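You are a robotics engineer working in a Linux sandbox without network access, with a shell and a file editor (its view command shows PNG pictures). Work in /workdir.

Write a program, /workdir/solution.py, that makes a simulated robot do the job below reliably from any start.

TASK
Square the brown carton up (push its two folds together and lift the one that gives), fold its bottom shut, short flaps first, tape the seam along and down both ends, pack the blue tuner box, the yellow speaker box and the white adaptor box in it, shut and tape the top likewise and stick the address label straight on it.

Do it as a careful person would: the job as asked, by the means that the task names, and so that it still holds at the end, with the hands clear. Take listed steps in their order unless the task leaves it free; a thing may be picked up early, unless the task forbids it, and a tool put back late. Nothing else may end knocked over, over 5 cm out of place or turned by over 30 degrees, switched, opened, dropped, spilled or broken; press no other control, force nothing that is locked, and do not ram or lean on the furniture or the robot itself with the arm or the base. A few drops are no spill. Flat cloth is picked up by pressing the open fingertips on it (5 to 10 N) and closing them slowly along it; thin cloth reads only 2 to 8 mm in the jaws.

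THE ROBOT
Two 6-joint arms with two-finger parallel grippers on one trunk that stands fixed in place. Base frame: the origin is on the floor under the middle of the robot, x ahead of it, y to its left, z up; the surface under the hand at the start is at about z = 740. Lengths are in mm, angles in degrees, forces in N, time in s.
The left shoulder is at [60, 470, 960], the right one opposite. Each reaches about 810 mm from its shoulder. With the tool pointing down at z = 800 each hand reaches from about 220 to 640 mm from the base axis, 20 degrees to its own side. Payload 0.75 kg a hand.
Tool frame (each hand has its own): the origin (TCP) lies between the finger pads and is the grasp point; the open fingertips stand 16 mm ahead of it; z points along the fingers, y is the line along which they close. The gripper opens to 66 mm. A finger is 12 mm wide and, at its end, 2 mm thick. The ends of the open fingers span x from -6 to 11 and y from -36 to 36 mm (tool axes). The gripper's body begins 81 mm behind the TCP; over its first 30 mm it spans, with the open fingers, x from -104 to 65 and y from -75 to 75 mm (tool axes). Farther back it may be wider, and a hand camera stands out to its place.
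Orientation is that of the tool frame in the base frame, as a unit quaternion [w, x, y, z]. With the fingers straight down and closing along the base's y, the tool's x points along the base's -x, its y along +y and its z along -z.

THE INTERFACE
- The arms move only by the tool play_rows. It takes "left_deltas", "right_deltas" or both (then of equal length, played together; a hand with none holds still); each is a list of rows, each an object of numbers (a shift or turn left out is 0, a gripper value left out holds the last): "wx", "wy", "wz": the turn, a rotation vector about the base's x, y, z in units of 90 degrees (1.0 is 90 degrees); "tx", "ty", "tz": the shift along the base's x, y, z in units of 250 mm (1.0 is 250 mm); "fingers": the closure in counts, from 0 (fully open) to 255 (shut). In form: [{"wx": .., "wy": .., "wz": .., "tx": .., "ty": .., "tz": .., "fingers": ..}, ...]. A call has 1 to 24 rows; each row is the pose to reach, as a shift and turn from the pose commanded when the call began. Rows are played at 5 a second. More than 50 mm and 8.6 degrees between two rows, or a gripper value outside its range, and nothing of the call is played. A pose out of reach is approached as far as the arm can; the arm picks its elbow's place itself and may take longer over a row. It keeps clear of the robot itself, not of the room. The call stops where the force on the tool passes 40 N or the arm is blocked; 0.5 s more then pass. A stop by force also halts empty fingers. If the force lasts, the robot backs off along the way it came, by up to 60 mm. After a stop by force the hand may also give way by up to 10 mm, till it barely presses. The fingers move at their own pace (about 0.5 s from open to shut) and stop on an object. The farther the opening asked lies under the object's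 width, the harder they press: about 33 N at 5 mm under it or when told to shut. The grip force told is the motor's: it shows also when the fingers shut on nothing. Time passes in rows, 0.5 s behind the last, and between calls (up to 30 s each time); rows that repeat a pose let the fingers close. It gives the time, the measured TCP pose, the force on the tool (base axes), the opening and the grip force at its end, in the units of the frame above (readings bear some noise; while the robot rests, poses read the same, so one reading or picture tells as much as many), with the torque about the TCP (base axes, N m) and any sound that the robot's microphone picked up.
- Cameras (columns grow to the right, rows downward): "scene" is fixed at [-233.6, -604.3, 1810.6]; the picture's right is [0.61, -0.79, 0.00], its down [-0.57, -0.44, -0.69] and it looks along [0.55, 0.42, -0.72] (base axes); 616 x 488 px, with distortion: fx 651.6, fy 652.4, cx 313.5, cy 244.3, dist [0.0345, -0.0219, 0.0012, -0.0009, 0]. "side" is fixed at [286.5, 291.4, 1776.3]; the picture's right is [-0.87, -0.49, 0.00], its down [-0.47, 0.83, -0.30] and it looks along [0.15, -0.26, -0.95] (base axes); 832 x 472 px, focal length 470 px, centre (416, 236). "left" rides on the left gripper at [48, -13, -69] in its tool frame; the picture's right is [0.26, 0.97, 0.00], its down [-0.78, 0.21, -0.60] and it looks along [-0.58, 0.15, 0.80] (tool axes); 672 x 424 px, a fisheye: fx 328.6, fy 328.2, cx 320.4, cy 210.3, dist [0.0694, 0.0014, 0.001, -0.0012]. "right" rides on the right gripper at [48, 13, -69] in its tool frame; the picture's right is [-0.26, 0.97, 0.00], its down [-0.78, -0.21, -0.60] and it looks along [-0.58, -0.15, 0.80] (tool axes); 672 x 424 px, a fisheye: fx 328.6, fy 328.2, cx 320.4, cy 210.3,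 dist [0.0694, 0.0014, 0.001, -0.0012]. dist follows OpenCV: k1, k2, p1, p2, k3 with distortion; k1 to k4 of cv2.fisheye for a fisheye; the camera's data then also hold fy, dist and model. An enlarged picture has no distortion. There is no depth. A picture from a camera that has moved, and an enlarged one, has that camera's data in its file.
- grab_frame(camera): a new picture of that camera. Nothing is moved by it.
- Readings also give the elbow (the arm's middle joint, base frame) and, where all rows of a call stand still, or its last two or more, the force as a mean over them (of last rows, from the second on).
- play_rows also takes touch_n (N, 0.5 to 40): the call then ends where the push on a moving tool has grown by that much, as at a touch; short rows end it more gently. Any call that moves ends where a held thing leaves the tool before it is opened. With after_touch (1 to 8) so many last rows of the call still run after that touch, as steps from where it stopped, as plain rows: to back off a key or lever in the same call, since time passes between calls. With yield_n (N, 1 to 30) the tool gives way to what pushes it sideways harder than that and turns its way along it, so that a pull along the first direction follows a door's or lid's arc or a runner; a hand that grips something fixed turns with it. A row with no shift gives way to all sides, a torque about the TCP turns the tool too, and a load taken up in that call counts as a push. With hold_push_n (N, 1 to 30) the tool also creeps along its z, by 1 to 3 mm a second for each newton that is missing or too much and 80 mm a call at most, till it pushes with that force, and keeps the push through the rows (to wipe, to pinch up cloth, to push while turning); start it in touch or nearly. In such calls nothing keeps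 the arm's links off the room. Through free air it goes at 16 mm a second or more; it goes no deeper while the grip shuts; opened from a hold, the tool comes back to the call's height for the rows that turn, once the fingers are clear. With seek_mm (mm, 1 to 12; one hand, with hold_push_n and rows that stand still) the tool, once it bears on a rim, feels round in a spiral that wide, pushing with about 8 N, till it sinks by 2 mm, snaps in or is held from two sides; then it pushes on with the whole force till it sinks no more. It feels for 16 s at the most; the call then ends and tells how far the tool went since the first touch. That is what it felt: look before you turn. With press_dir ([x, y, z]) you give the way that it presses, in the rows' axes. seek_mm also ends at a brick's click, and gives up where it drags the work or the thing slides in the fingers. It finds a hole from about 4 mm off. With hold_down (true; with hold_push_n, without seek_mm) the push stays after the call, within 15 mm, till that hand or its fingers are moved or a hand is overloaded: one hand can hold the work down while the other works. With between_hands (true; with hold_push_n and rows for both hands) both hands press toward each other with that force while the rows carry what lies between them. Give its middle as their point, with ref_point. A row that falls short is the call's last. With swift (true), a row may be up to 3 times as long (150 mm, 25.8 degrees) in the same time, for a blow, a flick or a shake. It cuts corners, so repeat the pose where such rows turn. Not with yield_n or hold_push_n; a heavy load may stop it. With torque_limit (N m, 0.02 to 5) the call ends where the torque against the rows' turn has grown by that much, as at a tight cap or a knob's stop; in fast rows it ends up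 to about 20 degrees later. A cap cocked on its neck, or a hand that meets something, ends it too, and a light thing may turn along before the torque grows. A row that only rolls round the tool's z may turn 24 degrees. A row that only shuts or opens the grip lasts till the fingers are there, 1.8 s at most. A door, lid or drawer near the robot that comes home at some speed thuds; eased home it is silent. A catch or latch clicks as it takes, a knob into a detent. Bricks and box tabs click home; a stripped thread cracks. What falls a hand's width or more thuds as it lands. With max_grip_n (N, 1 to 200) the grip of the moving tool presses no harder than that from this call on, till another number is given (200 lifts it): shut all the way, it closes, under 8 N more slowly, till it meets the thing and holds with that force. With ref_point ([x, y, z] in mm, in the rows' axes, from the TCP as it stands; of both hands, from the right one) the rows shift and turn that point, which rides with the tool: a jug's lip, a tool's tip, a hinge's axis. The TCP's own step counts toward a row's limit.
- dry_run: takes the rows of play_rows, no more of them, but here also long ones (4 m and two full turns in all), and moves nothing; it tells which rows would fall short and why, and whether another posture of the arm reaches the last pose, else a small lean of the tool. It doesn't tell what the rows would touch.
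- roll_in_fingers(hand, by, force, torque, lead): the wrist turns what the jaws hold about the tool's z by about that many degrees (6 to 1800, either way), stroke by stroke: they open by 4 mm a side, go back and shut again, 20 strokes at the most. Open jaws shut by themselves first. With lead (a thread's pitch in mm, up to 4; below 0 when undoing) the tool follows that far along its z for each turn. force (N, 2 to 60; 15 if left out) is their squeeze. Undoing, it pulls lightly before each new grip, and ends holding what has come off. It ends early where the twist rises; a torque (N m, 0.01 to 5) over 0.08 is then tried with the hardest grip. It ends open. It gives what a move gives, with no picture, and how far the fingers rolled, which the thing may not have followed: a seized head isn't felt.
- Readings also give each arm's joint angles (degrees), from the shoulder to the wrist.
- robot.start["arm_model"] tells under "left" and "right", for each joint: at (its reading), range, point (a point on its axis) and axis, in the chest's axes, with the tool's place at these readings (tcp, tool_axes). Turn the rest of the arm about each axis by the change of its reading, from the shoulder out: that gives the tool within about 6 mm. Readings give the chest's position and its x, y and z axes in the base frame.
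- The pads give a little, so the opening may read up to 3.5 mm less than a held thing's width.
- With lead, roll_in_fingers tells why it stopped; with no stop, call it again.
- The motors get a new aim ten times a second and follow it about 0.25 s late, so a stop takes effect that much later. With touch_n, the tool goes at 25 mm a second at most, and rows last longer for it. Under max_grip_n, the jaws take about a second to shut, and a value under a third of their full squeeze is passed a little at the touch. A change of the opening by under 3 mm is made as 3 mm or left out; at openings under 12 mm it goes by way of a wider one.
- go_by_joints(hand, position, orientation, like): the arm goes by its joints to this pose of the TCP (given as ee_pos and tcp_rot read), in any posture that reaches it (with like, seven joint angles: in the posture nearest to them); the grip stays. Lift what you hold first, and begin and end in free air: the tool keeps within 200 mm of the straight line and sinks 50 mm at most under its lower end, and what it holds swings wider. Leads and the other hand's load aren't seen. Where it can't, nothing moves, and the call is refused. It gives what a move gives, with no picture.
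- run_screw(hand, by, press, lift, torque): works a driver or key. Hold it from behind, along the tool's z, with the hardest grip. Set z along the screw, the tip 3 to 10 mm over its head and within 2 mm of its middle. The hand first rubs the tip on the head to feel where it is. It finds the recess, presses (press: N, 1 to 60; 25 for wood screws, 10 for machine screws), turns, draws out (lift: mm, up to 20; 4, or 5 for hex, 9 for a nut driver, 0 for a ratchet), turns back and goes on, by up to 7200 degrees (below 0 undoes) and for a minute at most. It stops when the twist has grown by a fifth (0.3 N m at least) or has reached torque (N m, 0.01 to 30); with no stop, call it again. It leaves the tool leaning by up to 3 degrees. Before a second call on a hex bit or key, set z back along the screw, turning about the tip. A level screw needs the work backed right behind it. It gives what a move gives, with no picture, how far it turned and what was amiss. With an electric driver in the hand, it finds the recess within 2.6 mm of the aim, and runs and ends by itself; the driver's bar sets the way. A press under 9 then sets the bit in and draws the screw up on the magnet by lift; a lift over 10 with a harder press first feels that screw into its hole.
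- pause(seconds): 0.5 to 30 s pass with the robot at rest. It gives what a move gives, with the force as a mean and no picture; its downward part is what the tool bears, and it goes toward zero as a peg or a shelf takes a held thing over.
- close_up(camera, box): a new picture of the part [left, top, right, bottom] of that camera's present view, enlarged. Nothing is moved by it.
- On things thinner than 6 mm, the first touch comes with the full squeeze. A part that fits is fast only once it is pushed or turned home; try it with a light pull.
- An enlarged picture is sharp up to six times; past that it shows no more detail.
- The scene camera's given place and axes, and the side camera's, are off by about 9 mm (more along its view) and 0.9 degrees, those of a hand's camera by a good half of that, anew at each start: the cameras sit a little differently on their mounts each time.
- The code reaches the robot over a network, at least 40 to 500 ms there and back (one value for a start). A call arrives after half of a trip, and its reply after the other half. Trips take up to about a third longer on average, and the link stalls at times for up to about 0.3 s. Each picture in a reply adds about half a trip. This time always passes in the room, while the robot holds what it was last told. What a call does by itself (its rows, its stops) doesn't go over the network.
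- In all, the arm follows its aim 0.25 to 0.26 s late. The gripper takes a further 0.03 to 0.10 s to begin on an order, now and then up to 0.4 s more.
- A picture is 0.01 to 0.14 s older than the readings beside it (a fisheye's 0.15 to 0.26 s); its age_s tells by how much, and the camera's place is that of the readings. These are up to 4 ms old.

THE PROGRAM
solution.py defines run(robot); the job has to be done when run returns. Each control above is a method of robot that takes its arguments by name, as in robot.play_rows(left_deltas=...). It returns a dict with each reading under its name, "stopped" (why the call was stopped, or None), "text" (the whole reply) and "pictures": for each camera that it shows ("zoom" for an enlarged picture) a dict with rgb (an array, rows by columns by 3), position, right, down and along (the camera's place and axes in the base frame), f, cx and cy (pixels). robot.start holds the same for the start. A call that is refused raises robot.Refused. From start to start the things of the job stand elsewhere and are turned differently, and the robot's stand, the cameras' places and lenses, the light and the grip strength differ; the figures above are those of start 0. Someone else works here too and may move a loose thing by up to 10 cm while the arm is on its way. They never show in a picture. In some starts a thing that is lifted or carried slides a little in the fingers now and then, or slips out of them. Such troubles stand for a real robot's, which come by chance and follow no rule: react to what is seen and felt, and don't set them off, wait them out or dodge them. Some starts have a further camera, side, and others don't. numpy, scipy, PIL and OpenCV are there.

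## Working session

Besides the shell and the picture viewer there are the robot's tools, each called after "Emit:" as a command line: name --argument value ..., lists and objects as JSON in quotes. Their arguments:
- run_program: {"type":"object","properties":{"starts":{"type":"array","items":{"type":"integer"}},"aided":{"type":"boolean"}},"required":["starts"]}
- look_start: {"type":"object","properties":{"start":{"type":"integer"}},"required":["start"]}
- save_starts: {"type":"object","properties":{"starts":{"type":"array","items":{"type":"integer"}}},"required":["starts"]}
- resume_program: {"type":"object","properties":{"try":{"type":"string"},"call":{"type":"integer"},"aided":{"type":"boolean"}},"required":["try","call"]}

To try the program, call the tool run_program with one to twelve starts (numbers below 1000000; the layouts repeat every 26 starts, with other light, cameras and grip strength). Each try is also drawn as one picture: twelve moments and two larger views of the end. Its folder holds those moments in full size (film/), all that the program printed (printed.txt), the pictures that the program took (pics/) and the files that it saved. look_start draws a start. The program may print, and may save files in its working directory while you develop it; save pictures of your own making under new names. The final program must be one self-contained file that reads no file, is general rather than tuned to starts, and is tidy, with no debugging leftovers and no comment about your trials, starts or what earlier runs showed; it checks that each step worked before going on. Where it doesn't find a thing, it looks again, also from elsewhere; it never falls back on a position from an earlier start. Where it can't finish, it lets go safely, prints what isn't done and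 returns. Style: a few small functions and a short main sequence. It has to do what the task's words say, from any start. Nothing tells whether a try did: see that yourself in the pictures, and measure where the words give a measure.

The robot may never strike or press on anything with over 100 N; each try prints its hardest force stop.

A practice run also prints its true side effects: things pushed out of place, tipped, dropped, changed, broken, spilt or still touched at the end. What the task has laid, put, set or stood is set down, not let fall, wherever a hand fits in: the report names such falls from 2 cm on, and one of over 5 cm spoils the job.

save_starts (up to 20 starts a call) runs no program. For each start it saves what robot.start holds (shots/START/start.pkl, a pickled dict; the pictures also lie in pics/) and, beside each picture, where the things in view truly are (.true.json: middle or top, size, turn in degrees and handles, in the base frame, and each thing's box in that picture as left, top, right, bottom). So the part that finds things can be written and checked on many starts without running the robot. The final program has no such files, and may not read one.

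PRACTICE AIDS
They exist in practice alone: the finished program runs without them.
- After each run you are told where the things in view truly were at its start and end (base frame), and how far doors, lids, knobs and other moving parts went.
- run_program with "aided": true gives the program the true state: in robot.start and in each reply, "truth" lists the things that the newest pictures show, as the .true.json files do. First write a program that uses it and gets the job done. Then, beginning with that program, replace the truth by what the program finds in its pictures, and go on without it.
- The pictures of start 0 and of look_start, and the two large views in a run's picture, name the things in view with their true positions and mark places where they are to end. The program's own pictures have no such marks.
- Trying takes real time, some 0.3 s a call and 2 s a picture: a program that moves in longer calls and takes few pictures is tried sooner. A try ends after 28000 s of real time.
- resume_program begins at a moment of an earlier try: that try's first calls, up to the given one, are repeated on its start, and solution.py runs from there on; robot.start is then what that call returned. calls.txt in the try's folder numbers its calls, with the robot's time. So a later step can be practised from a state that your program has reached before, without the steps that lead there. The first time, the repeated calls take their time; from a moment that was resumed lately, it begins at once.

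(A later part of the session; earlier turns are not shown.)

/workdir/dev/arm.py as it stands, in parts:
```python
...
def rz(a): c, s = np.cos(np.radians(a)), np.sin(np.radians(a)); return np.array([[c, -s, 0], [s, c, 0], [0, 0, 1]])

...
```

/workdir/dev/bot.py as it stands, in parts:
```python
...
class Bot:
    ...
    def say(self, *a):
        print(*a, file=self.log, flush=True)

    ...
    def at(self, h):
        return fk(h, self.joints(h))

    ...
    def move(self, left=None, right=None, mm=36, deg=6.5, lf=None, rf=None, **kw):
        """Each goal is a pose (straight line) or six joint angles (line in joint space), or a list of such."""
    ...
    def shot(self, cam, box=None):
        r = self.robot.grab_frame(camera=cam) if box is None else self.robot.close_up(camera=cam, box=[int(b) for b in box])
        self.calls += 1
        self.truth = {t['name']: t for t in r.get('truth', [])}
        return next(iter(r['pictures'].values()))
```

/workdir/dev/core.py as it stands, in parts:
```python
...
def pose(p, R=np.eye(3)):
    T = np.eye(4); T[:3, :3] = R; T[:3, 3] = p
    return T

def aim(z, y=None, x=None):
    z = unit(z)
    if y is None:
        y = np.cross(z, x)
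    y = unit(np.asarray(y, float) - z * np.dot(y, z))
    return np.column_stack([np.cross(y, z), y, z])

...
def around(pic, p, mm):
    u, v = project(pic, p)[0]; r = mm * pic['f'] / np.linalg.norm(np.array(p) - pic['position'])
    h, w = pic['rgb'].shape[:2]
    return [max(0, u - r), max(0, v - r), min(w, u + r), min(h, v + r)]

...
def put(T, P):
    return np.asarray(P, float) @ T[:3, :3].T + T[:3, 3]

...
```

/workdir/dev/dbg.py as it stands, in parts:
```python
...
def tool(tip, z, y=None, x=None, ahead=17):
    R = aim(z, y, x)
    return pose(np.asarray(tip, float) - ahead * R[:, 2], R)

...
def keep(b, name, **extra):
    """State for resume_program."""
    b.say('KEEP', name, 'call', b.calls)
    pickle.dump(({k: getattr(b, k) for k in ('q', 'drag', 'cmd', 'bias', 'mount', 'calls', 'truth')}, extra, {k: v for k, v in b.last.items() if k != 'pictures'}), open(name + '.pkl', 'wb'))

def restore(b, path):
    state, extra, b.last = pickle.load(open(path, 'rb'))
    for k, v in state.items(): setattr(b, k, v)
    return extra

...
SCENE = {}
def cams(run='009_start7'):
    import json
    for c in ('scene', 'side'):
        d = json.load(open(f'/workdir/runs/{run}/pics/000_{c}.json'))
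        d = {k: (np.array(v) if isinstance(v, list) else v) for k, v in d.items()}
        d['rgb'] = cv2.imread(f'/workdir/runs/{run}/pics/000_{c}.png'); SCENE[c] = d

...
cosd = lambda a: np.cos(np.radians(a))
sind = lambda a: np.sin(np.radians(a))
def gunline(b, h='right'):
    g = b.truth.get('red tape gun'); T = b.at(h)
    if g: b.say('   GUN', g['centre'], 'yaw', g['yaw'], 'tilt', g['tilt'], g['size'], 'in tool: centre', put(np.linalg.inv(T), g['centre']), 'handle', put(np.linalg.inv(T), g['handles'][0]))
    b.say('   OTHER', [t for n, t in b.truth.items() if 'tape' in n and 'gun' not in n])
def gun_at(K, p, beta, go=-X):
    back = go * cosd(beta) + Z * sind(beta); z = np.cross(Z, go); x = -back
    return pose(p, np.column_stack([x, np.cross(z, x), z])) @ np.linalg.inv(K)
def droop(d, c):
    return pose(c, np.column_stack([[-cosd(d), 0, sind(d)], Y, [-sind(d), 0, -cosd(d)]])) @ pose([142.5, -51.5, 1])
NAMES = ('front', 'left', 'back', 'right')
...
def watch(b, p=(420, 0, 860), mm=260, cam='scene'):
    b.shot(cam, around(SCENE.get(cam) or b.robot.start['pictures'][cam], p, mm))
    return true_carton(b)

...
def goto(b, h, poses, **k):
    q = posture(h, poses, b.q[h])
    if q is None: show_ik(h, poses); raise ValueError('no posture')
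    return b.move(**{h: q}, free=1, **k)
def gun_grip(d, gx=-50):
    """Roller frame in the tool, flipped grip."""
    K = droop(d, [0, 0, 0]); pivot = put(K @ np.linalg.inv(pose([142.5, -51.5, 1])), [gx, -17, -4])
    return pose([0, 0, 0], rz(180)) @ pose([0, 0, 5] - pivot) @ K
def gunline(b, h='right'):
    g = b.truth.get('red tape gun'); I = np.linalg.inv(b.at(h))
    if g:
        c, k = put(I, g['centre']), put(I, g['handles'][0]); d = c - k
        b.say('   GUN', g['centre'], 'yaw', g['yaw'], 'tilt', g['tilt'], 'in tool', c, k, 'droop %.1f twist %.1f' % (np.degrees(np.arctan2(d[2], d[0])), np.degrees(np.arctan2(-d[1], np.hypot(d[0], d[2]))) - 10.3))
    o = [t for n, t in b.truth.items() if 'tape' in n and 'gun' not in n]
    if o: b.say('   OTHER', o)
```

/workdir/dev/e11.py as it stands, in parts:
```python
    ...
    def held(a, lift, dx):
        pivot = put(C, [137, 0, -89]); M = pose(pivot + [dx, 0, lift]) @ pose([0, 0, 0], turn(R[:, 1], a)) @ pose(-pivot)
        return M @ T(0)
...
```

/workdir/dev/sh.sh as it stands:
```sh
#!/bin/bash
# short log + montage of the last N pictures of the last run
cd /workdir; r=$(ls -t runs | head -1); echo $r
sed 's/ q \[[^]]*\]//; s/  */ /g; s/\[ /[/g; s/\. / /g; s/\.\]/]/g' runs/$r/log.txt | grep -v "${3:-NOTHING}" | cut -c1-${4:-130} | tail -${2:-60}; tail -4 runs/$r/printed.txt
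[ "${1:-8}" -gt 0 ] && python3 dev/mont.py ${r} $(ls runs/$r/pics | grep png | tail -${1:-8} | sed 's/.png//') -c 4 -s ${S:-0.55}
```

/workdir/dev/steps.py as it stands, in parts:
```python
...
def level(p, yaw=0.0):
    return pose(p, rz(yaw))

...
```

```bash
cd /workdir/dev; S=0.5 ./sh.sh 12 80
```

```text
027_start7
 TRUE mid [380 -26 876] x [0 -0 -100] y [-1 100 -0] wall 87.7 b:-0 76 -1 78 t:- -1 0 -1 res 0.7
 #136 t=254 l [376 55 1073] err [-3.7 -0.5 -3.2] [0.3 0.2 -0.1] F [-2 3 -6] gap 65.8 
 #136 t=254 r [382 -108 1072] err [0.2 2.1 -4.7] [0 0.6 -0.1] F [0 0 -6] gap 65.9 
 #137 t=258 l [384 99 1037] err [2.7 -0.8 -3 ] [-0.1 0.1 0.6] F [10 -13 5] gap 65.8 
 #137 t=258 r [386 -144 1041] err [1.8 0.3 0.8] [0.2 0.2 0 ] F [9 11 4] gap 65.9 
 #138 t=259 l [381 99 985] err [-0.1 -0.2 5.3] [-0.1 -0.2 -0.3] F [2 -3 4] gap 65.8 
 #138 t=259 r [383 -145 984] err [-1.6 -0.7 4.4] [0.6 -0.4 0.1] F [2 2 4] gap 65.9 
 #139 t=262 l [382 97 917] err [0.5 -2.3 6.9] [-0.8 -0.8 -0.1] F [2 -2 9] gap 66.0 
 #139 t=262 r [387 -143 913] err [1.9 1.7 3.6] [0.1 -0.7 -0.1] F [2 1 7] gap 66.0 
 TRUE mid [380 -26 876] x [0 -0 -100] y [-1 100 -0] wall 87.7 b:-0 128 -1 130 t:- -1 1 -1 res 0.7
 #141 t=264 l [379 94 915] err [-2.5 -5.4 5 ] [-1.3 -0.5 -0.2] F [0 -6 7] gap 27.9 
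 #141 t=264 r [382 -139 909] err [-2.4 5.2 -0.8] [0.2 -0.1 0.2] F [-1 3 6] gap 27.6 
 TRUE mid [378 -22 876] x [-0 0 -100] y [-1 100 0] wall 86.2 b:-0 144 -1 154 t:- -1 1 -1 res 0.7
 #143 t=267 l [379 94 913] err [-2.6 -5.3 3.6] [-1.2 -0.4 -0.5] F [1 -6 7] gap 13.5 
 #143 t=267 r [382 -139 908] err [-2.3 5.4 -1.6] [0.2 -0.1 0.2] F [-1 3 2] gap 15.2 
 TRUE mid [378 -22 877] x [-0 -1 -100] y [-1 100 -1] wall 85.4 b:-0 158 -1 165 t:- -1 1 -1 res 0.6
 #145 t=269 l [378 94 913] err [-2.8 -5.5 3.7] [-1.1 -0.6 -0.6] F [1 -2 1] gap 10.8 stopped in row 2 (left hand): the held thing l
 #145 t=269 r [383 -139 907] err [-1.9 5.5 -2.3] [0.2 -0.2 0.3] F [2 4 1] gap 11.6 stopped in row 2 (left hand): the held thing le
 TRUE mid [378 -22 877] x [0 -0 -100] y [-1 100 -0] wall 87.0 b:-0 163 -1 172 t:- -1 1 -1 res 0.6
 #147 t=271 l [382 99 915] err [0.7 -0.6 5 ] [-0.5 -0.4 0.1] F [-3 4 -1] gap 66.0 
 #147 t=271 r [386 -143 916] err [1.2 1.2 6.2] [0.6 -0.5 0.2] F [2 5 -4] gap 66.0 
 #148 t=274 l [384 99 1046] err [2.7 -0.9 6.7] [-1 -0.6 0.2] F [-3 3 -6] gap 66.0 
 #148 t=274 r [389 -142 1046] err [4.2 2 5.9] [0.8 -0.7 0.1] F [0 0 -6] gap 66.0 
 TRUE mid [379 -23 876] x [0 0 -100] y [-0 100 0] wall 87.6 b:-0 110 -1 110 t:- -1 1 -1 res 0.6
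KEEP nipped call 149
 #150 t=277 l [385 299 1089] err [4.9 -1.4 9.1] [-1 -1 0.1] F [8 -6 4] gap 66.0 
 #150 t=277 r [388 -145 1091] err [3.3 -0.1 10.7] [1 -1.1 -0.1] F [-8 -9 -7] gap 40.0 
 #151 t=281 r [293 -25 1060] err [0.6 1.3 -3.6] [0.3 0.1 0.5] F [9 12 4] gap 40.0 
 #152 t=283 r [292 -26 1011] err [-0.1 -0 7.2] [0.5 -0.4 -0.3] F [1 1 4] gap 40.0 
 #153 t=284 r [291 -26 1009] err [-0.8 -0 5.6] [0.3 -0.2 -0.5] F [-2 -5 3] gap 2.3 
 #154 t=288 r [355 -69 1020] err [-2.3 0.1 3.1] [0.1 -0.1 -0.7] F [-12 -11 -6] gap 2.3 
 #155 t=290 r [356 -70 1010] err [-1.4 -0.1 5.4] [0.3 -0.2 -0.3] F [2 1 4] gap 2.3 
 #156 t=292 r [356 -70 1009] err [-1.2 -0.3 4.4] [0.1 -0.2 -0.3] F [-3 -3 1] gap 40.4 
 #157 t=294 r [355 -71 1079] err [-2.2 -1.1 4.6] [0.4 -0.4 -0.1] F [-13 -13 -8] gap 40.4 
 TRUE mid [411 -3 876] x [0 0 -100] y [-75 66 0] wall 87.7 b:-0 103 -1 104 t:1 -1 - -1 res 0.7
 #159 t=299 l [482 99 1075] err [-2.9 1.3 4.5] [-0.4 -0.5 -0.4] F [-13 7 -4] gap 0.0 
 #160 t=302 r [332 -97 1072] err [0.5 2 2.5] [-0.1 -0 0 ] F [8 9 3] gap 0.0 
 #161 t=303 l [484 93 1007] err [3 -1 2.2] [-0.1 -0 0.5] F [2 0 5] gap 0.0 
 #161 t=303 r [334 -97 1008] err [-0.1 -1.7 2.9] [0.3 -0.2 -0.1] F [1 1 5] gap 0.0 
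 #162 t=305 l [460 70 996] err [8.5 9.9 -6.4] [0.7 0.3 1.3] F [16 -3 2] gap 0.0 
 #162 t=305 r [362 -64 1000] err [-2.8 -2.6 -1.4] [-0.4 0.3 -0.1] F [-11 -12 -1] gap 0.0 
 TRUE mid [413 -0 876] x [0 -0 -100] y [-74 67 -0] wall 87.7 b:18 103 13 104 t:1 -1 1 - res 0.8
 #164 t=308 l [446 52 988] err [10.7 9.7 0.1] [0.2 -0.9 1.2] F [6 4 5] gap 0.0 
 #164 t=308 r [378 -45 987] err [-2.2 -2.2 -0.4] [-0.3 0.1 0.1] F [-9 -11 2] gap 0.0 
 TRUE mid [413 -1 876] x [0 0 -100] y [-73 68 -0] wall 87.7 b:42 103 34 103 t:1 - 1 -1 res 0.7
 #166 t=311 l [428 32 950] err [3 1.1 7.8] [-0.7 -0.4 0.6] F [3 0 9] gap 0.0 
 #166 t=311 r [393 -31 951] err [1.9 0.3 9.2] [1 -0.5 -0.5] F [3 -0 9] gap 0.0 
 TRUE mid [412 -2 876] x [-0 -0 -100] y [-73 68 0] wall 87.7 b:82 103 81 103 t:2 -1 -0 - res 0.7
 #168 t=312 l [427 31 939] err [1.3 -0.4 7.5] [-0.8 -0.3 0.4] F [1 1 9] gap 0.0 
 #168 t=312 r [393 -31 942] err [2.4 1 10.2] [1.1 -0.5 -0.6] F [4 -1 12] gap 0.0 
 TRUE mid [412 -2 876] x [-0 0 -100] y [-73 68 0] wall 87.7 b:91 103 91 103 t:2 -1 -0 - res 0.6
 #170 t=317 l [431 39 1041] err [-1.5 -0.1 -9.1] [0.3 0.8 0.1] F [0 1 -7] gap 0.0 
 #170 t=317 r [382 -40 1044] err [-1.7 -0.4 -5.8] [-0.3 0.5 0 ] F [-0 0 -5] gap 0.0 
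 TRUE mid [411 -2 876] x [-0 -0 -100] y [-73 68 0] wall 88.0 b:48 96 48 100 t:2 -1 -0 - res 0.5
KEEP long call 171
 #172 t=320 l [429 39 1071] err [-3.3 -0.2 -8.5] [0.4 0.9 -0 ] F [-2 3 -5] gap 65.7 
 #172 t=320 r [380 -329 1049] err [0.5 0.6 -1.3] [-0 0.2 0 ] F [10 1 1] gap 50.4 
 #173 t=326 l [345 64 1045] err [2.3 -0.7 3.2] [-0.2 0.1 -0.3] F [7 -11 2] gap 65.7 
 #174 t=327 l [339 64 1044] err [1.6 -1.3 2.7] [-0 0.1 -0.2] F [6 -11 2] gap 65.7 
 #175 t=331 l [338 63 955] err [-0 -2.8 13.1] [-1.1 -1 -0.5] F [1 -3 10] gap 65.9 
 TRUE mid [411 -2 876] x [0 0 -100] y [-73 68 -0] wall 88.0 b:78 96 80 100 t:2 -1 0 - res 0.5
KEEP held call 176
/workdir/runs/027_start7 12 (1232, 732)
```

View /tmp/m.png

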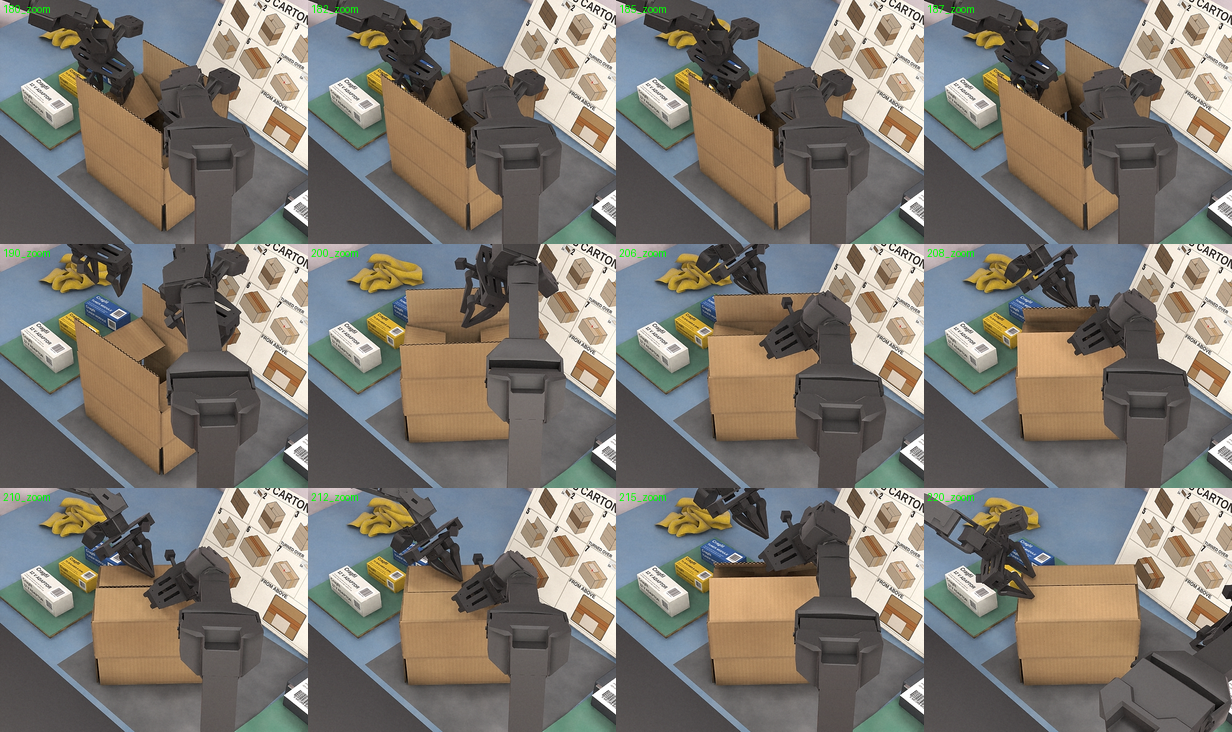

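```bash
cd /workdir/dev; cat e15.py; cat fake.py; cat /tmp/scan.py 2>/dev/null; grep -n "GUN" ../runs/026_start7/log.txt
```

```text
def run(robot):
    b = Bot(robot); restore(b, '/workdir/runs/025_start7/short.pkl'); cams()
    C, s = true_carton(b); G = stood([410, 0], 55)
    grip = lambda C: tool(put(C @ panel(0), [86.5 - 25, 0, 0]), -Z * cosd(25) + C[:3, 1] * sind(25), x=C[:3, 1])
    b.move(left=pose([380, 300, 1080], b.want('left')[:3, :3]), right=up(b.want('right'), 40), rf=100, free=1)
    goto(b, 'right', [up(grip(C), 60), grip(C), grip(G)])
    b.move(right=grip(C), mm=15); b.move(right=[grip(C)] * 3, rf=255)
    b.move(right=[up(grip(C), 12)] + [up(grip(blend(C, G, t)), 12) for t in (.33, .66, 1)], mm=12, deg=4); b.move(right=grip(G), mm=5)
    b.move(right=[grip(G)] * 3, rf=100); b.move(right=up(grip(G), 70), mm=15)
    C, s = watch(b); C = C if gap(C, G)[0] < 25 and gap(C, G)[1] < 15 else G
    def both(*ps, **k): return dict(left=[poke(C, 2, *p, yaw=40, **k) for p in ps], right=[poke(C, 0, *p, yaw=30, **k) for p in ps])
    for h in SIDE: goto(b, h, both((0, 130, 40), (0, 65, 40), (90, 60, 40), off=30)[h], lf=255, rf=255)
    b.move(**both((0, 65, 40), off=25), free=1)
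    b.move(**both((0, 65, 40), (20, 65, 40)), mm=8); watch(b)
    b.move(**both((45, 65, 40)), mm=8); watch(b)
    b.move(**both((70, 62, 40), (90, 60, 40)), mm=8); watch(b)
    b.move(**both((100, 60, 40)), mm=8); watch(b)
    b.move(**both((70, 62, 40), (45, 65, 40), (25, 120, 40)), mm=10); C2, s = watch(b); C = C2 if gap(C2, C)[0] < 25 and gap(C2, C)[1] < 15 else C
    keep(b, 'long', C=C)
    N = level([421, -473, 777], -5); R = N[:3, :3]
    H = lambda z: pose(put(N, [-50, -17, z]), R @ rz(-9) @ aim(-Z, -Y))
    go = C[:3, 1]
    hold = lambda z: tool(put(C, [-52.7 - z, 85, 0]), -Z * cosd(43) - go * sind(43), x=go)
    b.move(left=up(b.want('left'), 30), right=pose([380, -330, 1050], b.want('right')[:3, :3]), lf=0, rf=60, free=1)
    goto(b, 'left', [hold(100), hold(0)])
    b.move(left=hold(0), mm=8); watch(b)
    keep(b, 'held', C=C)
    def see(mm=200): b.shot('scene', around(SCENE['scene'], put(b.at('right'), [40, 0, 0]), mm)); gunline(b)
    goto(b, 'right', [H(200), H(0)])
    b.move(right=H(80), free=1); b.move(right=H(-4), mm=20, free=1); b.move(right=H(-4), free=1)
    b.move(right=[H(-4)] * 4, rf=255); see()
    b.move(right=H(30), mm=8); b.move(right=H(100), mm=12); b.move(right=H(300), mm=16); see()
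    A = lambda e: np.array([10, -30, 120, 0, -e, 0.])
    b.move(right=A(-75), deg=5, free=1); see()
    for e in (-20, 20, 60, 20):
        b.move(right=A(e), deg=4); see()
    keep(b, 'gun', C=C)
"""Offline check of solution.py: follows the rows exactly, no physics. usage: fake.py [state.pkl]"""
import sys, os, pickle, importlib.util, numpy as np
os.makedirs('/tmp/fake', exist_ok=True); os.chdir('/tmp/fake')
spec = importlib.util.spec_from_file_location('sol', '/workdir/solution.py'); S = importlib.util.module_from_spec(spec); spec.loader.exec_module(S)
start = pickle.load(open('/workdir/shots/7/start.pkl', 'rb'))
class Fake:
    class Refused(Exception): pass
    def __init__(s): s.start = start
    def grab_frame(s, camera): return {'truth': list(s.bot.truth.values()) if hasattr(s, 'bot') else [], 'pictures': {camera: start['pictures'].get(camera, start['pictures']['scene'])}}
    def close_up(s, camera, box): return s.grab_frame(camera)
    def pause(s, seconds): return s.bot.last
fake = Fake()
from scipy.spatial import cKDTree
def cloud(blocks):
    t = np.linspace(0, 1, 8); w = np.array([[(a if i & 4 else 1 - a) * (b if i & 2 else 1 - b) * (c if i & 1 else 1 - c) for i in range(8)] for a in t for b in t for c in t if {a, b, c} & {0, 1}])
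    return (w @ blocks).reshape(-1, 3)
def dist(P, c, size, yaw):
    d = np.abs((P - c) @ S.rz(yaw)) - np.array(size) / 2
    return (np.linalg.norm(np.maximum(d, 0), axis=1) + np.minimum(d.max(1), 0)).min()
OBST = {'blue': ([547, 318, 768], [120, 50, 40], -86), 'yellow': ([452, 317, 766], [110, 42, 36], -89), 'white': ([352, 316, 772], [140, 54, 48], -92),
        'oboard': ([442, 317, 744], [220, 340, 8], -89), 'feeder': ([539, -356, 786], [118, 120, 75], -95)}
def play(self, paths, fingers={}, free=False, **kw):
    fake.bot = self; self.calls += 1; last = dict(self.last); msg = ''
    for h, path in paths.items():
        self.q[h] = q = path[-1]
        last[h + '_joint angles'] = np.insert(q - self.error(h, q), 2, 0)
        if fingers.get(h) is not None: last[h + '_finger_gap'] = 66 * (1 - fingers[h] / 255)
        P = np.concatenate([cloud(S.hand_blocks(S.fk(h, p), last[h + '_finger_gap'])) for p in path])
        low = min(S.hand_blocks(S.fk(h, p), last[h + '_finger_gap'])[2:, :, 2].min() for p in path)
        near = min((dist(P, *o), n) for n, o in OBST.items())
        W = np.concatenate([cloud(S.arm_blocks(h, p)[:-1]) for p in path]); body = np.maximum(W[:, 0] - 190, W[:, 2] - 838).min()
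        if body < 20: msg += ' BODY %.0f' % body
        msg += ' %s q %s low %.0f tip %.0f %s %.0f' % (h[0], q.round(), low - 740, P[:, 2].min() - 740, near[1], near[0])
    if len(paths):
        A, B = (cloud(S.arm_blocks(h, self.q[h])) for h in S.SIDE)
        msg += ' | %.0f' % cKDTree(A).query(B)[0].min()
    last['stopped'] = None; self.last = last
    self.say('  #%d n=%d' % (self.calls, len(path)) + msg)
    return True
S.Bot.play = play
S.Bot.say = lambda self, *a: print(*a)
S.peek = lambda *a, **k: None
S.keep = lambda *a, **k: None
S.run(fake)
import sys; sys.path.insert(0,'/workdir'); from solution import *
def grip(d, flip, gx=-50):
    K = droop(d, [0,0,0]); pivot = put(K @ np.linalg.inv(pose([142.5,-51.5,1])), [gx,-17,-4])
    K = pose([0,0,5]-pivot) @ K
    return pose([0,0,0], rz(180)) @ K if flip else K
def margin(K, C, top, path):
    go = C[:3, 1]; best=(-99,0)
    Ts=[gun_at(K, np.r_[C[:2,3],top]+go*y+Z*z, be, go) for y,z,be in path]
    for seed in ([0,0,0,0,60,150],[0,0,0,0,60,0],[0,0,0,150,-60,0],[0,0,0,-150,-60,0],[0,0,0,0,60,-150]):
        q=np.array(seed,float); qs=[]
        for T in Ts:
            q=ik('right',T,q)
            if q is None: return -99,0
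            qs.append(q)
        qs=np.array(qs); m=min((qs-LIMITS[:,0]).min(),(LIMITS[:,1]-qs).min(), (qs[:,2]-11).min()/2, np.abs(qs[:,4]).min()-5)
        if m>best[0]: best=(m,seed[3])
    return best

for d,flip in ((39,0),(20,0),(0,0),(-20,0),(20,1),(0,1),(-20,1)):
  K=grip(d,flip); print(d,flip); e=55
  path=[(-150,-50,75),(-135,-50,75),(-135,11,75),(-60,11,72),(0,11,70),(70,11,65),(135,11,e+3),(135,-50,e),(150,-50,e)]
  for top in (930,845):
    for x0,y0 in ((400,-40),(400,20),(450,20)):
        print(top,x0,'%4d'%y0,' '.join('%4.0f%s'%(m,' ' if s==0 else '*') if m>-99 else '   . ' for m,s in (margin(K,stood([x0,y0],yaw),top,path) for yaw in range(0,131,10))))
44:   GUN [421.0, -472.0, 777.0] yaw -6.0 tilt 0 in tool [ 49.3 -25.5  -6. ] [-40.9   5.4  -5.1] droop -0.6 twist 8.6
48:   GUN [424.0, -480.0, 1037.0] yaw -14.0 tilt 50 in tool [ 50.6 -19.5  33.4] [-11.7  -1.6 -36. ] droop 48.1 twist 0.6
51:   GUN [286.0, -450.0, 1010.0] yaw -170.0 tilt 63 in tool [ 40.6 -19.6  36.2] [-21.2  -1.7 -33.2] droop 48.4 twist 0.6
53:   GUN [466.0, -414.0, 1120.0] yaw 13.0 tilt 118 in tool [ 45.8 -17.6  40.1] [-17.2  -0.6 -30.5] droop 48.3 twist -0.1
55:   GUN [490.0, -412.0, 1270.0] yaw 11.0 tilt 143 in tool [ 53.5 -18.4  27.4] [-24.7  -1.7 -25.5] droop 34.1 twist -0.2
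57:   GUN [395.0, -431.0, 1380.0] yaw 11.0 tilt 132 in tool [ 48.  -21.  -16.7] [-41.9  -3.4  11.1] droop -17.2 twist 0.3
59:   GUN [450.0, -419.0, 1266.0] yaw 29.0 tilt 92 in tool [ 49.5 -19.4 -13.3] [-40.   -2.3  15.1] droop -17.6 twist 0.0
```

```bash
cd /workdir
cat dev/see.py
```

```text
from arm import *
from scipy.optimize import least_squares

TABLE = 740.0
CUBE = np.array([[x, y, z] for x in (-1, 1) for y in (-1, 1) for z in (-1, 1)], float)
EDGES = [(i, i | b) for i in range(8) for b in (1, 2, 4) if not i & b]
FLAP = 86.5

def block(centre, size, R=np.eye(3)):
    return (CUBE * np.asarray(size) / 2) @ R.T + centre

def carton(wall=90.0, bottom=(0, 0, 0, 0), top=(0, 0, 0, 0)):
    """Corners of the twelve panels. x runs from bottom to top, y along the seam, z from front to back wall.
    Flap angles are given front, left, back, right."""
    lean = 170 * np.array([0, -np.cos(np.radians(wall)), np.sin(np.radians(wall))])
    ring = [np.array([0, -120., -85]), np.array([0, 120., -85])]
    ring += [ring[1] + lean, ring[0] + lean]
    out = []
    for i in range(4):
        a, b = ring[i], ring[(i + 1) % 4]
        along = unit(b - a); inward = np.cross(X, along)
        mid, width, half = (a + b) / 2 - 2 * inward, np.linalg.norm(b - a), (50.7, 46.7)[i % 2]
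        out.append(block(mid, [2 * half, width, 4], np.column_stack([X, along, inward])))
        for end, angle in ((-1, bottom[i]), (1, top[i])):
            d = end * X * np.cos(np.radians(angle)) + inward * np.sin(np.radians(angle))
            out.append(block(mid + end * half * X + d * FLAP / 2, [FLAP, width - 6, 4], np.column_stack([d, along, np.cross(d, along)])))
    return np.array(out)

def cam_pose(pic):
    u, _, v = np.linalg.svd(np.column_stack([pic['right'], pic['down'], pic['along']]))
    return pose(pic['position'], u @ v)

def placed(pic, T):
    return dict(pic, position=T[:3, 3], right=T[:3, 0], down=T[:3, 1], along=T[:3, 2])

def nudge(x):
    return pose(x[:3], Rot.from_rotvec(np.radians(x[3:6])).as_matrix())

def chroma(rgb):
    l = np.log(rgb.astype(np.float32) + 8)
    return np.stack([l[..., 0] - l[..., 1], l[..., 1] - l[..., 2]], -1)

def paint(pic, solids, scale=1):
    """Mask of these blocks in the picture."""
    mask = np.zeros(np.multiply(pic['rgb'].shape[:2], scale), np.uint8)
    s = np.linspace(0, 1, 7)[:-1, None]
    for c in solids:
        for face in ((0, 1, 3, 2), (4, 5, 7, 6), (0, 1, 5, 4), (2, 3, 7, 6), (0, 2, 6, 4), (1, 3, 7, 5)):
            P = np.vstack([c[a] + (c[b] - c[a]) * s for a, b in zip(face, face[1:] + face[:1])])
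            cv2.fillPoly(mask, [np.round(np.clip((project(pic, P) + 0.5) * scale - 0.5, -3e4, 3e4) * 8).astype(np.int32)], 1, shift=3)
    return mask

def outline(pic, solids, step=8):
    """Points on the blocks' common outline: weights over their corners, pixels and outward normals."""
    corners = solids.reshape(-1, 3); rows = []
    for k in range(len(solids)):
        for i, j in EDGES:
            i, j = 8 * k + i, 8 * k + j; n = int(np.linalg.norm(corners[i] - corners[j]) / step)
            rows += [(i, j, (m + 0.5) / n) for m in range(n)]
    i, j, s = map(np.array, zip(*rows))
    W = np.zeros((len(s), len(corners))); W[np.arange(len(s)), i] = 1 - s; W[np.arange(len(s)), j] = s
    P = W @ corners; p = project(pic, P)
    t = project(pic, P + 0.01 * (corners[j] - corners[i])) - p
    n = np.c_[-t[:, 1], t[:, 0]] / (np.linalg.norm(t, axis=1)[:, None] + 1e-9)
    mask = paint(pic, solids, 3).astype(np.float32)
    inside = lambda d: sample(mask, (p + d * n + 0.5) * 3 - 0.5)
    n *= np.where(inside(2) > inside(-2), -1, 1)[:, None]
    keep = (inside(0.7) < 0.3) & (inside(3) < 0.1) & (inside(-1.5) > 0.9)
    return W[keep], p[keep], n[keep]

def fingers(T, gap=66.0, margin=0.0):
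    """The two fingers as blocks."""
    out = []
    for s in (1, -1):
        y = gap / 2
        c = [[x, s * b, z] for xs, z, ys in (((-30, 27), -50, (y + 4, y + 25)), ((-6, 8), 17, (y, y + 3))) for x in xs for b in ys]
        c = np.array(c, float); c += margin * np.sign(c - np.repeat([c[:4].mean(0), c[4:].mean(0)], 4, 0)) + margin * np.outer([0] * 4 + [1] * 4, Z)
        out.append(put(T, c))
    return np.array(out)


def hand_blocks(T, gap=66.0, margin=0.0):
    parts = [((0, 0, -85), (44, 152, 30)), ((0, 0, -120), (50, 44, 40)), ((-82, 0, -118), (56, 44, 54)), ((-40, 0, -125), (40, 30, 24)),
             ((44, 0, -76), (42, 46, 20)), ((0, 0, -185), (62, 76, 90))]
    return np.concatenate([fingers(T, gap, margin), [put(T, block(c, np.add(s, 2 * margin))) for c, s in parts]])

def arm_blocks(h, q, gap=66.0, margin=0.0):
    shoulder, elbow, wrist, F, T = links(h, q)
    upper = rz(-SIDE[h] * q[0]) @ ry(q[1])
    return np.concatenate([hand_blocks(T, gap, margin), [block((elbow + wrist) / 2, np.add([340, 80, 80], 2 * margin), F),
                           block(shoulder + upper @ [25, 0, 150], np.add([100, 90, 360], 2 * margin), upper)]])

def likeness(view, colour, spread=(0.12, 0.2)):
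    return np.exp(-(((view['chroma'] - colour) / spread) ** 2).sum(-1)).astype(np.float32)

def main_colour(view, mask, colour, spread=(0.12, 0.2)):
    """The commonest colour near the expected one within the mask."""
    c = view['chroma'][(mask > 0) & (view['clear'] > 0)]
    for k in (1.3, 0.8, 0.5):
        near = c[(np.abs(c - colour) < k * np.array(spread)).all(1)]
        if len(near) < 30: break
        colour = np.median(near, 0)
    return colour

def edge_hits(view, solids, like, reach, step=8):
    """Where the blocks' outline really lies: corner weights, pixels and normals of the edges found within reach."""
    W, p, n = outline(view, solids, step)
    s = np.arange(-reach - 3, reach + 3.01, 0.5); uv = p[:, None] + n[:, None] * s[:, None]
    a, clear, rgb = sample(like, uv), sample(view['clear'], uv), sample(view['smooth'], uv)
    r = np.linalg.norm(rgb[:, 8:-4] - rgb[:, 4:-8], axis=-1) * np.clip(a[:, :-12] - a[:, 12:], 0, 1) * clear[:, :-12] * clear[:, 12:]
    k = r.argmax(1); good = (r.max(1) > 6) & (k > 0) & (k < r.shape[1] - 1)
    i, k = np.nonzero(good)[0], k[good]
    fine = (r[i, k - 1] - r[i, k + 1]) / (2 * (r[i, k - 1] - 2 * r[i, k] + r[i, k + 1]) - 1e-9)
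    return W[i], p[i] + n[i] * (s[6:-6][k] + 0.5 * fine)[:, None], n[i], int((sample(view['clear'], p) > 0.99).sum())

def misses(view, solids, hits):
    W, target, normal, _ = hits
    return ((project(view, W @ solids.reshape(-1, 3)) - target) * normal).sum(1)

def fit(views, likes, model, sigma, reaches, step=8, start=None):
    """Adjusts x, from zero and within about sigma, till the outlines of model(x) = [(view, blocks), ...] lie on the edges seen.
    Gives x and, for each view, the share of the outline that was found."""
    x = np.zeros(len(sigma)) if start is None else start
    for reach in reaches:
        hits = [edge_hits(v, s, like, reach, step) for (v, s), like in zip(model(x), likes)]
        scale = max(0.7, reach / 5)
        def cost(x):
            r = np.concatenate([misses(v, s, h) for (v, s), h in zip(model(x), hits)]) / scale
            return np.r_[np.sign(r) * np.sqrt(np.log1p(r * r)) * 0.5, x / sigma]
        x = least_squares(cost, x, x_scale=sigma, max_nfev=12).x
    return x, [(np.abs(misses(v, s, h)) < 1.5).sum() / max(h[3], 20) for (v, s), h in zip(model(x), hits)]

def search(view, like, frame, size, span, turns, cell=3.0):
    """The best place for a rectangle of this colour on the frame's x-y plane, and the share of it that matches."""
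    half = np.hypot(*size) / 2 + span; us = np.arange(-half, half, cell)
    U, V = np.meshgrid(us, us, indexing='ij'); best = (-np.inf, None)
    for a in turns:
        F = frame @ pose([0, 0, 0], rz(a))
        uv = project(view, put(F, np.stack([U, V, 0 * U], -1).reshape(-1, 3)))
        score = ((sample(like, uv) - 0.4) * sample(view['clear'], uv)).reshape(U.shape)
        r = cv2.boxFilter(score, -1, (round(size[1] / cell) | 1, round(size[0] / cell) | 1), borderType=cv2.BORDER_CONSTANT)
        r[np.hypot(U, V) > span] = -1
        i, j = np.unravel_index(r.argmax(), r.shape)
        if r[i, j] > best[0]: best = (r[i, j], F @ pose([us[i], us[j], 0]))
    return best[1], best[0] / 0.6
```

```bash
cd /workdir; ls runs; ls pics | head -40; ls runs/015*/pics | head -40; python3 -c "
import json
t=json.load(open('shots/7/pics/000_side.true.json')) if __import__('os').path.exists('shots/7/pics/000_side.true.json') else None
print(type(t))
for x in (t if isinstance(t,list) else t.get('things',t)):
    if 'carton ' not in x['name']: print(x)
"
```

```text
002_start0
004_start0
005_start0
006_start0
007_start1
008_start0
008_start1
008_start7
009_start7
010_start7
011_start7
012_start7
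013_start7
014_start7
015_start7
016_start7
017_start7
018_start7
019_start7
020_start7
021_start7
022_start7
023_start7
024_start7
025_start7
026_start7
027_start7
043_right.json
043_right.png
048_right.json
048_right.png
050_zoom.json
050_zoom.png
052_zoom.json
052_zoom.png
055_zoom.json
055_zoom.png
058_zoom.json
058_zoom.png
060_zoom.json
060_zoom.png
063_zoom.json
063_zoom.png
064_right.json
064_right.png
<class 'dict'>
{'name': 'brown carton', 'centre': [391.0, 70.0, 742.0], 'size': [240.0, 101.0, 4.0], 'yaw': -90.0, 'tilt': 0, 'foot_top_z': [740.0, 744.0]}
{'name': 'blue tuner box', 'centre': [547.0, 318.0, 768.0], 'size': [120.0, 50.0, 40.0], 'yaw': -86.0, 'tilt': 0, 'foot_top_z': [748.0, 788.0], 'box': [267, 155, 320, 191]}
{'name': 'yellow speaker box', 'centre': [452.0, 317.0, 766.0], 'size': [110.0, 42.0, 36.0], 'yaw': -89.0, 'tilt': 0, 'foot_top_z': [748.0, 784.0], 'box': [252, 196, 304, 228]}
{'name': 'white adaptor box', 'centre': [352.0, 316.0, 772.0], 'size': [140.0, 54.0, 48.0], 'yaw': -92.0, 'tilt': 0, 'foot_top_z': [748.0, 796.0], 'box': [222, 227, 296, 275]}
{'name': 'address label', 'centre': [513.0, -354.0, 823.0], 'size': [76.0, 114.0, 0.0], 'yaw': -95.0, 'tilt': 0, 'foot_top_z': [822.0, 824.0], 'box': [560, 227, 611, 289]}
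{'name': 'order board', 'centre': [442.0, 317.0, 744.0], 'size': [220.0, 340.0, 8.0], 'yaw': -89.0, 'tilt': 0, 'foot_top_z': [740.0, 748.0], 'box': [203, 145, 346, 302]}
```

```bash
cd /workdir; python3 dev/mont.py 015_start7 043_right 048_right 050_zoom 052_zoom -c 2 -s 1.0; cp /tmp/m.png /tmp/m1.png; ls runs/002_start0/pics runs/004_start0/pics runs/005_start0/pics | grep png | head -50
```

```text
/workdir/runs/015_start7 4 (1344, 976)
000_left.png
000_right.png
000_scene.png
000_side.png
001_zoom.png
002_zoom.png
003_zoom.png
004_zoom.png
006_right.png
000_left.png
000_right.png
000_scene.png
000_side.png
002_right.png
004_right.png
005_zoom.png
008_right.png
011_right.png
013_right.png
017_right.png
020_right.png
024_left.png
025_zoom.png
026_zoom.png
000_left.png
000_right.png
000_scene.png
000_side.png
005_zoom.png
009_zoom.png
012_zoom.png
017_zoom.png
```

View /tmp/m1.png

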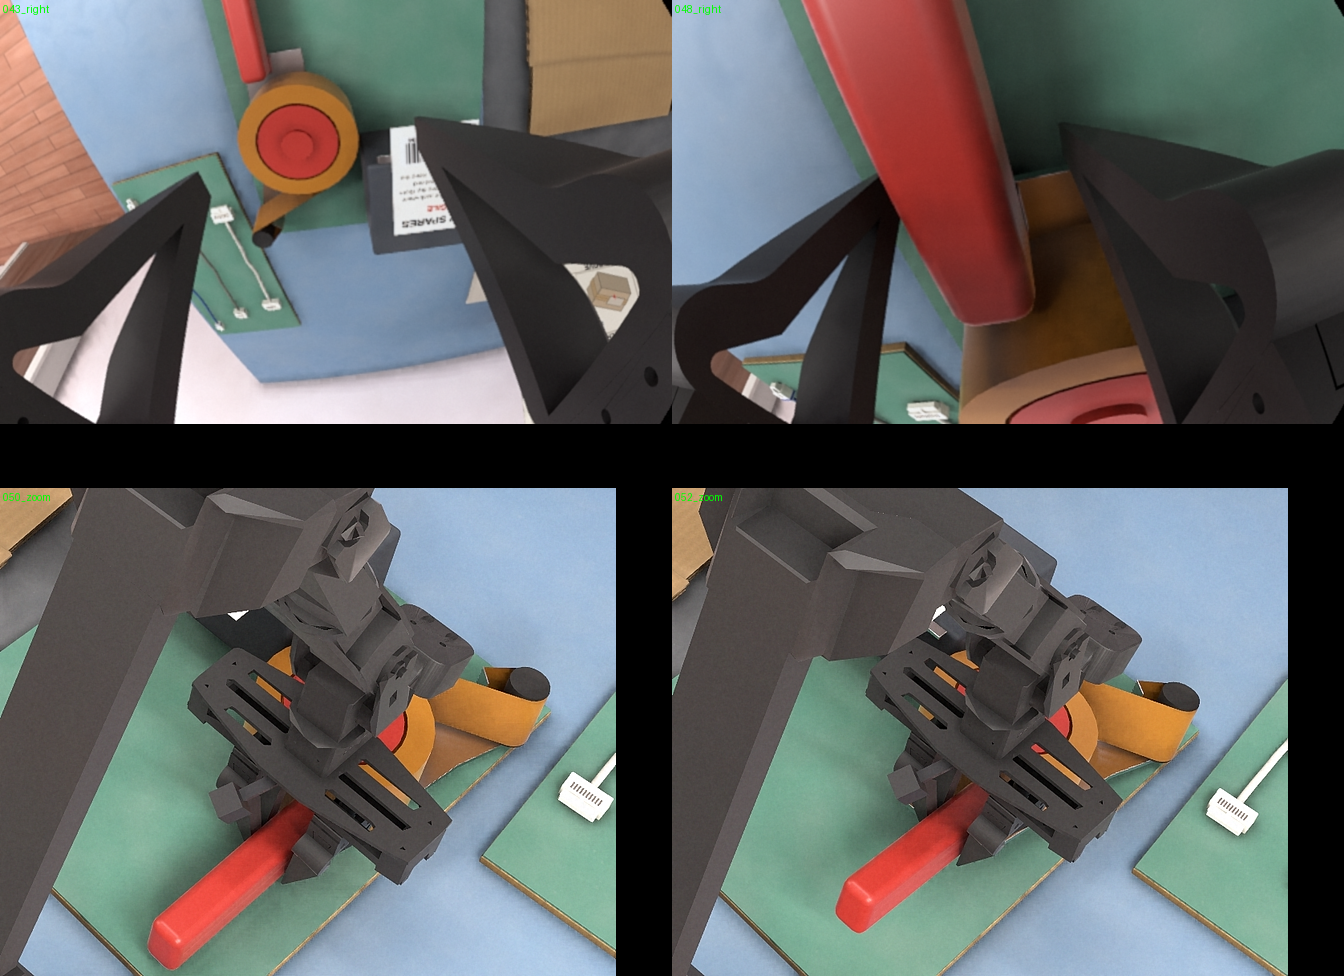

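```bash
cd /workdir/dev; cat >> dbg.py <<'EOF'
def gun_true(b, h='right'):
    """Roller frame in the tool from the truth (flipped grip)."""
    g = b.truth['red tape gun']; I = np.linalg.inv(b.at(h))
    c, k = put(I, g['centre']), put(I, g['handles'][0]); d = c - k
    return pose(c, rz(180) @ droop(np.degrees(np.arctan2(d[2], d[0])), [0, 0, 0])[:3, :3]) @ pose([142.5, -51.5, 1])
def names(b):
    b.say('   NAMES', [n for n in b.truth if 'brown carton' not in n])
EOF
cat > e17.py <<'EOF'
def run(robot):
    b = Bot(robot); C = restore(b, '/workdir/runs/027_start7/held.pkl')['C']; cams()
    N = level([421, -473, 777], -5); R = N[:3, :3]
    H = lambda z: pose(put(N, [-50, -17, z]), R @ rz(-9) @ aim(-Z, -Y))
    go = C[:3, 1]
    hold = lambda z: tool(put(C, [-52.7 - z, 85, 0]), -Z * cosd(43) - go * sind(43), x=go)
    b.move(left=hold(-22), mm=8); watch(b)
    def see(mm=200): b.shot('scene', around(SCENE['scene'], put(b.at('right'), [40, 0, 0]), mm)); gunline(b)
    goto(b, 'right', [H(200), H(0)])
    b.move(right=H(80), free=1); b.move(right=H(-4), mm=20, free=1); b.move(right=H(-4), free=1)
    b.move(right=[H(-4)] * 4, rf=255)
    b.move(right=H(30), mm=8); b.move(right=H(100), mm=12); b.move(right=H(300), mm=16)
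    A = lambda e: np.array([10, -30, 120, 0, -e, 0.])
    b.move(right=A(-75), deg=5, free=1)
    b.move(right=A(55), deg=4); b.move(right=A(20), deg=4); see()
    K = gun_true(b) if FAKE_OK else gun_grip(-10); b.say('K', K[:3, 3], gun_grip(-10)[:3, 3])
    keep(b, 'gun', C=C, K=K)
    top = put(C, [-52.7, 0, 0])
    G = lambda y, z, be: gun_at(K, top + go * y + Z * z, be, go)
    path = [(-175, 80, 75), (-165, -55, 75), (-135, -55, 75), (-135, 11, 75), (-60, 11, 72), (0, 11, 70), (70, 11, 65), (135, 11, 58), (135, -55, 55), (165, -55, 55)]
    goto(b, 'right', [G(*p) for p in path], deg=4); see()
    K = gun_true(b) if FAKE_OK else K
    b.move(right=G(-160, -55, 75), mm=15, free=1); b.move(right=G(-160, -55, 75), free=1); see()
    keep(b, 'ready', C=C, K=K)
    def look():
        watch(b, top, 230); gunline(b); b.say('   ROLLER', (put(np.linalg.inv(C), (b.at('right') @ gun_true(b))[:3, 3]) + [52.7, 0, 0]).round(1) if 'red tape gun' in b.truth else '')
    b.move(right=G(-127, -55, 75), mm=6); look()
    b.move(right=G(-127, -15, 75), mm=8); look()
    b.move(right=[G(-128, 0, 75), G(-122, 3, 75), G(-100, 0, 74)], mm=5); look()
    b.move(right=G(-40, 0, 72), mm=10); look()
    b.shot('side', around(SCENE['side'], top, 250)); b.shot('left'); b.shot('right')
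    keep(b, 'mid', C=C, K=K)
FAKE_OK = 'fake' not in os.getcwd()
EOF
./mk.sh core.py arm.py see.py bot.py steps.py dbg.py e17.py; python3 fake.py | grep '#\|Err\|ik\|K '
```

```text
  #177 n=3 l q [ 60.  11. 115. -45.  17.  57.] low 184 tip 162 white 167 | 350
  #179 n=41 r q [  -3.   -7.  114.    0.   73. -169.] low 300 tip 220 feeder 166 | 445
  #180 n=4 r q [  -3.    5.  126.    0.   49. -169.] low 183 tip 100 feeder 101 | 437
  #181 n=5 r q [  -3.   18.  130.   -0.   32. -169.] low 99 tip 16 feeder 68 | 439
  #182 n=1 r q [  -3.   18.  130.   -0.   32. -169.] low 99 tip 16 feeder 68 | 439
  #183 n=4 r q [  -3.   18.  130.    0.   32. -169.] low 99 tip 16 feeder 68 | 439
  #184 n=5 r q [  -3.   12.  129.    0.   39. -169.] low 106 tip 23 feeder 70 | 437
  #185 n=6 r q [  -3.    2.  125.   -0.   53. -169.] low 145 tip 62 feeder 92 | 438
  #186 n=13 r q [  -3.   -9.   97.   -0.   92. -169.] low 218 tip 135 feeder 132 | 453
  #187 n=32 r q [ 10. -30. 120.   0.  75.   0.] low 364 tip 298 feeder 266 | 395
  #188 n=33 r q [ 10. -30. 120.   0. -55.   0.] low 361 tip 302 feeder 261 | 459
  #189 n=9 r q [ 10. -30. 120.   0. -20.   0.] low 466 tip 466 feeder 413 | 430
K [188.7  34.5 -33.4] [188.7  34.5 -33.4]
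  #191 n=12 r q [ 32.  10.  95. -37. -30.  21.] low 381 tip 381 feeder 325 | 199
  #193 n=10 r q [ 34.  20. 108. -20. -50.   1.] low 246 tip 246 feeder 202 | 155
  #194 n=1 r q [ 34.  20. 108. -20. -50.   1.] low 246 tip 246 feeder 202 | 155
  #196 n=6 r q [ 39.  19. 110. -14. -50.  -4.] low 246 tip 246 feeder 203 | 124
  #198 n=6 r q [ 39.  15. 107. -16. -43.  -2.] low 253 tip 253 feeder 219 | 128
  #200 n=12 r q [ 43.  13. 107. -10. -40.  -7.] low 290 tip 290 feeder 253 | 104
  #202 n=7 r q [ 53.  13. 107.   4. -39. -22.] low 300 tip 300 feeder 279 | 53
```

Emit:
resume_program --try "027_start7" --call 176 --aided true

```text
start 7: the program ran to its end; ended at 401 s after 33 calls; force stops 0; side effects: spares gun is still touched; spares carton back bottom is still touched; spares carton front bottom is still touched; picture: runs/028_start7/film.png
truly, at the start (base frame, mm): brown carton middle [391.0, 70.0, 742.0], turned -90.0 degrees; blue tuner box middle [547.0, 318.0, 768.0], turned -86.0 degrees; brown carton inside top [346.0, 70.0, 829.0], turned -90.0 degrees; yellow speaker box middle [452.0, 317.0, 766.0], turned -89.0 degrees; white adaptor box middle [352.0, 316.0, 772.0], turned -92.0 degrees; address label middle [513.0, -354.0, 823.0], turned -95.0 degrees; brown carton back wall middle [391.0, -100.0, 752.0], turned to 178.0 degrees (shut 90.0, open 0.0); brown carton back bottom flap middle [298.0, -100.0, 752.0], turned to 0.1 degrees (shut 90.0, open 0.0); brown carton right wall middle [392.0, -135.0, 745.0], turned to 2.0 degrees (shut 90.0, open 0.0); brown carton right bottom flap middle [302.0, -136.0, 745.0], turned to -0.1 degrees (shut 90.0, open 0.0); brown carton back top flap middle [485.0, -99.0, 752.0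], turned to 0.1 degrees (shut 90.0, open 0.0); order board middle [442.0, 317.0, 744.0], turned -89.0 degrees; brown carton right top flap middle [482.0, -135.0, 745.0], turned to -0.1 degrees (shut 90.0, open 0.0); brown carton front bottom flap middle [297.0, 69.0, 742.0], turned to -0.0 degrees (shut 90.0, open 0.0); brown carton left wall middle [390.0, 105.0, 749.0], turned to 2.0 degrees (shut 90.0, open 0.0); brown carton left bottom flap middle [300.0, 105.0, 749.0], turned to 0.1 degrees (shut 90.0, open 0.0)
truly, at the end (base frame, mm): brown carton middle [346.0, -59.0, 876.0], turned -43.0 degrees; blue tuner box middle [547.0, 318.0, 768.0], turned -86.0 degrees; brown carton inside top [405.0, 4.0, 921.0], turned -43.0 degrees; yellow speaker box middle [452.0, 317.0, 766.0], turned -89.0 degrees; white adaptor box middle [352.0, 316.0, 772.0], turned -92.0 degrees; address label middle [513.0, -354.0, 823.0], turned -95.0 degrees; brown carton left bottom flap middle [349.0, 55.0, 919.0], turned to 95.4 degrees (shut 90.0, open 0.0); brown carton left wall middle [319.0, 86.0, 876.0], turned to 88.2 degrees (shut 90.0, open 0.0); red tape gun middle [453.0, -39.0, 1086.0], turned -43.0 degrees; brown carton front bottom flap middle [375.0, -28.0, 927.0], turned to 90.4 degrees (shut 90.0, open 0.0); brown carton back bottom flap middle [439.0, 32.0, 927.0], turned to 90.6 degrees (shut 90.0, open 0.0); brown carton back wall middle [468.0, 63.0, 876.0], turned to 91.8 degrees (shut 90.0, open 0.0); brown carton left top flap middle [318.0, 86.0, 787.0], turned to -0.9 degrees (shut 90.0, open 0.0); brown carton right bottom flap middle [465.0, -52.0, 916.0], turned to 99.8 degrees (shut 90.0, open 0.0); brown carton front top flap middle [346.0, -59.0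, 783.0], turned to 1.0 degrees (shut 90.0, open 0.0); brown carton back top flap middle [468.0, 63.0, 783.0], turned to 0.6 degrees (shut 90.0, open 0.0)
truly, parts that move: brown carton back wall turns from 90 (shut) to 0 (open) degrees: 178 at the start, 91.8 to 178 on the way, 91.8 at the end; brown carton back bottom flap turns from 90 (shut) to 0 (open) degrees: 0.1 at the start, -0.6 to 90.6 on the way, 90.6 at the end; brown carton right wall turns from 90 (shut) to 0 (open) degrees: 2 at the start, 2 to 88 on the way, 88 at the end; brown carton right bottom flap turns from 90 (shut) to 0 (open) degrees: -0.1 at the start, -0.1 to 171.6 on the way, 99.8 at the end; brown carton back top flap turns from 90 (shut) to 0 (open) degrees: 0.1 at the start, -0.2 to 0.9 on the way, 0.6 at the end; brown carton right top flap turns from 90 (shut) to 0 (open) degrees: -0.1 at the start, -1.4 to -0.1 on the way, -1.3 at the end; brown carton front bottom flap turns from 90 (shut) to 0 (open) degrees: -0 at the start, -2.7 to 90.6 on the way, 90.4 at the end; brown carton left wall turns from 90 (shut) to 0 (open) degrees: 2 at the start, 2 to 88.2 on the way, 88.2 at the end
```

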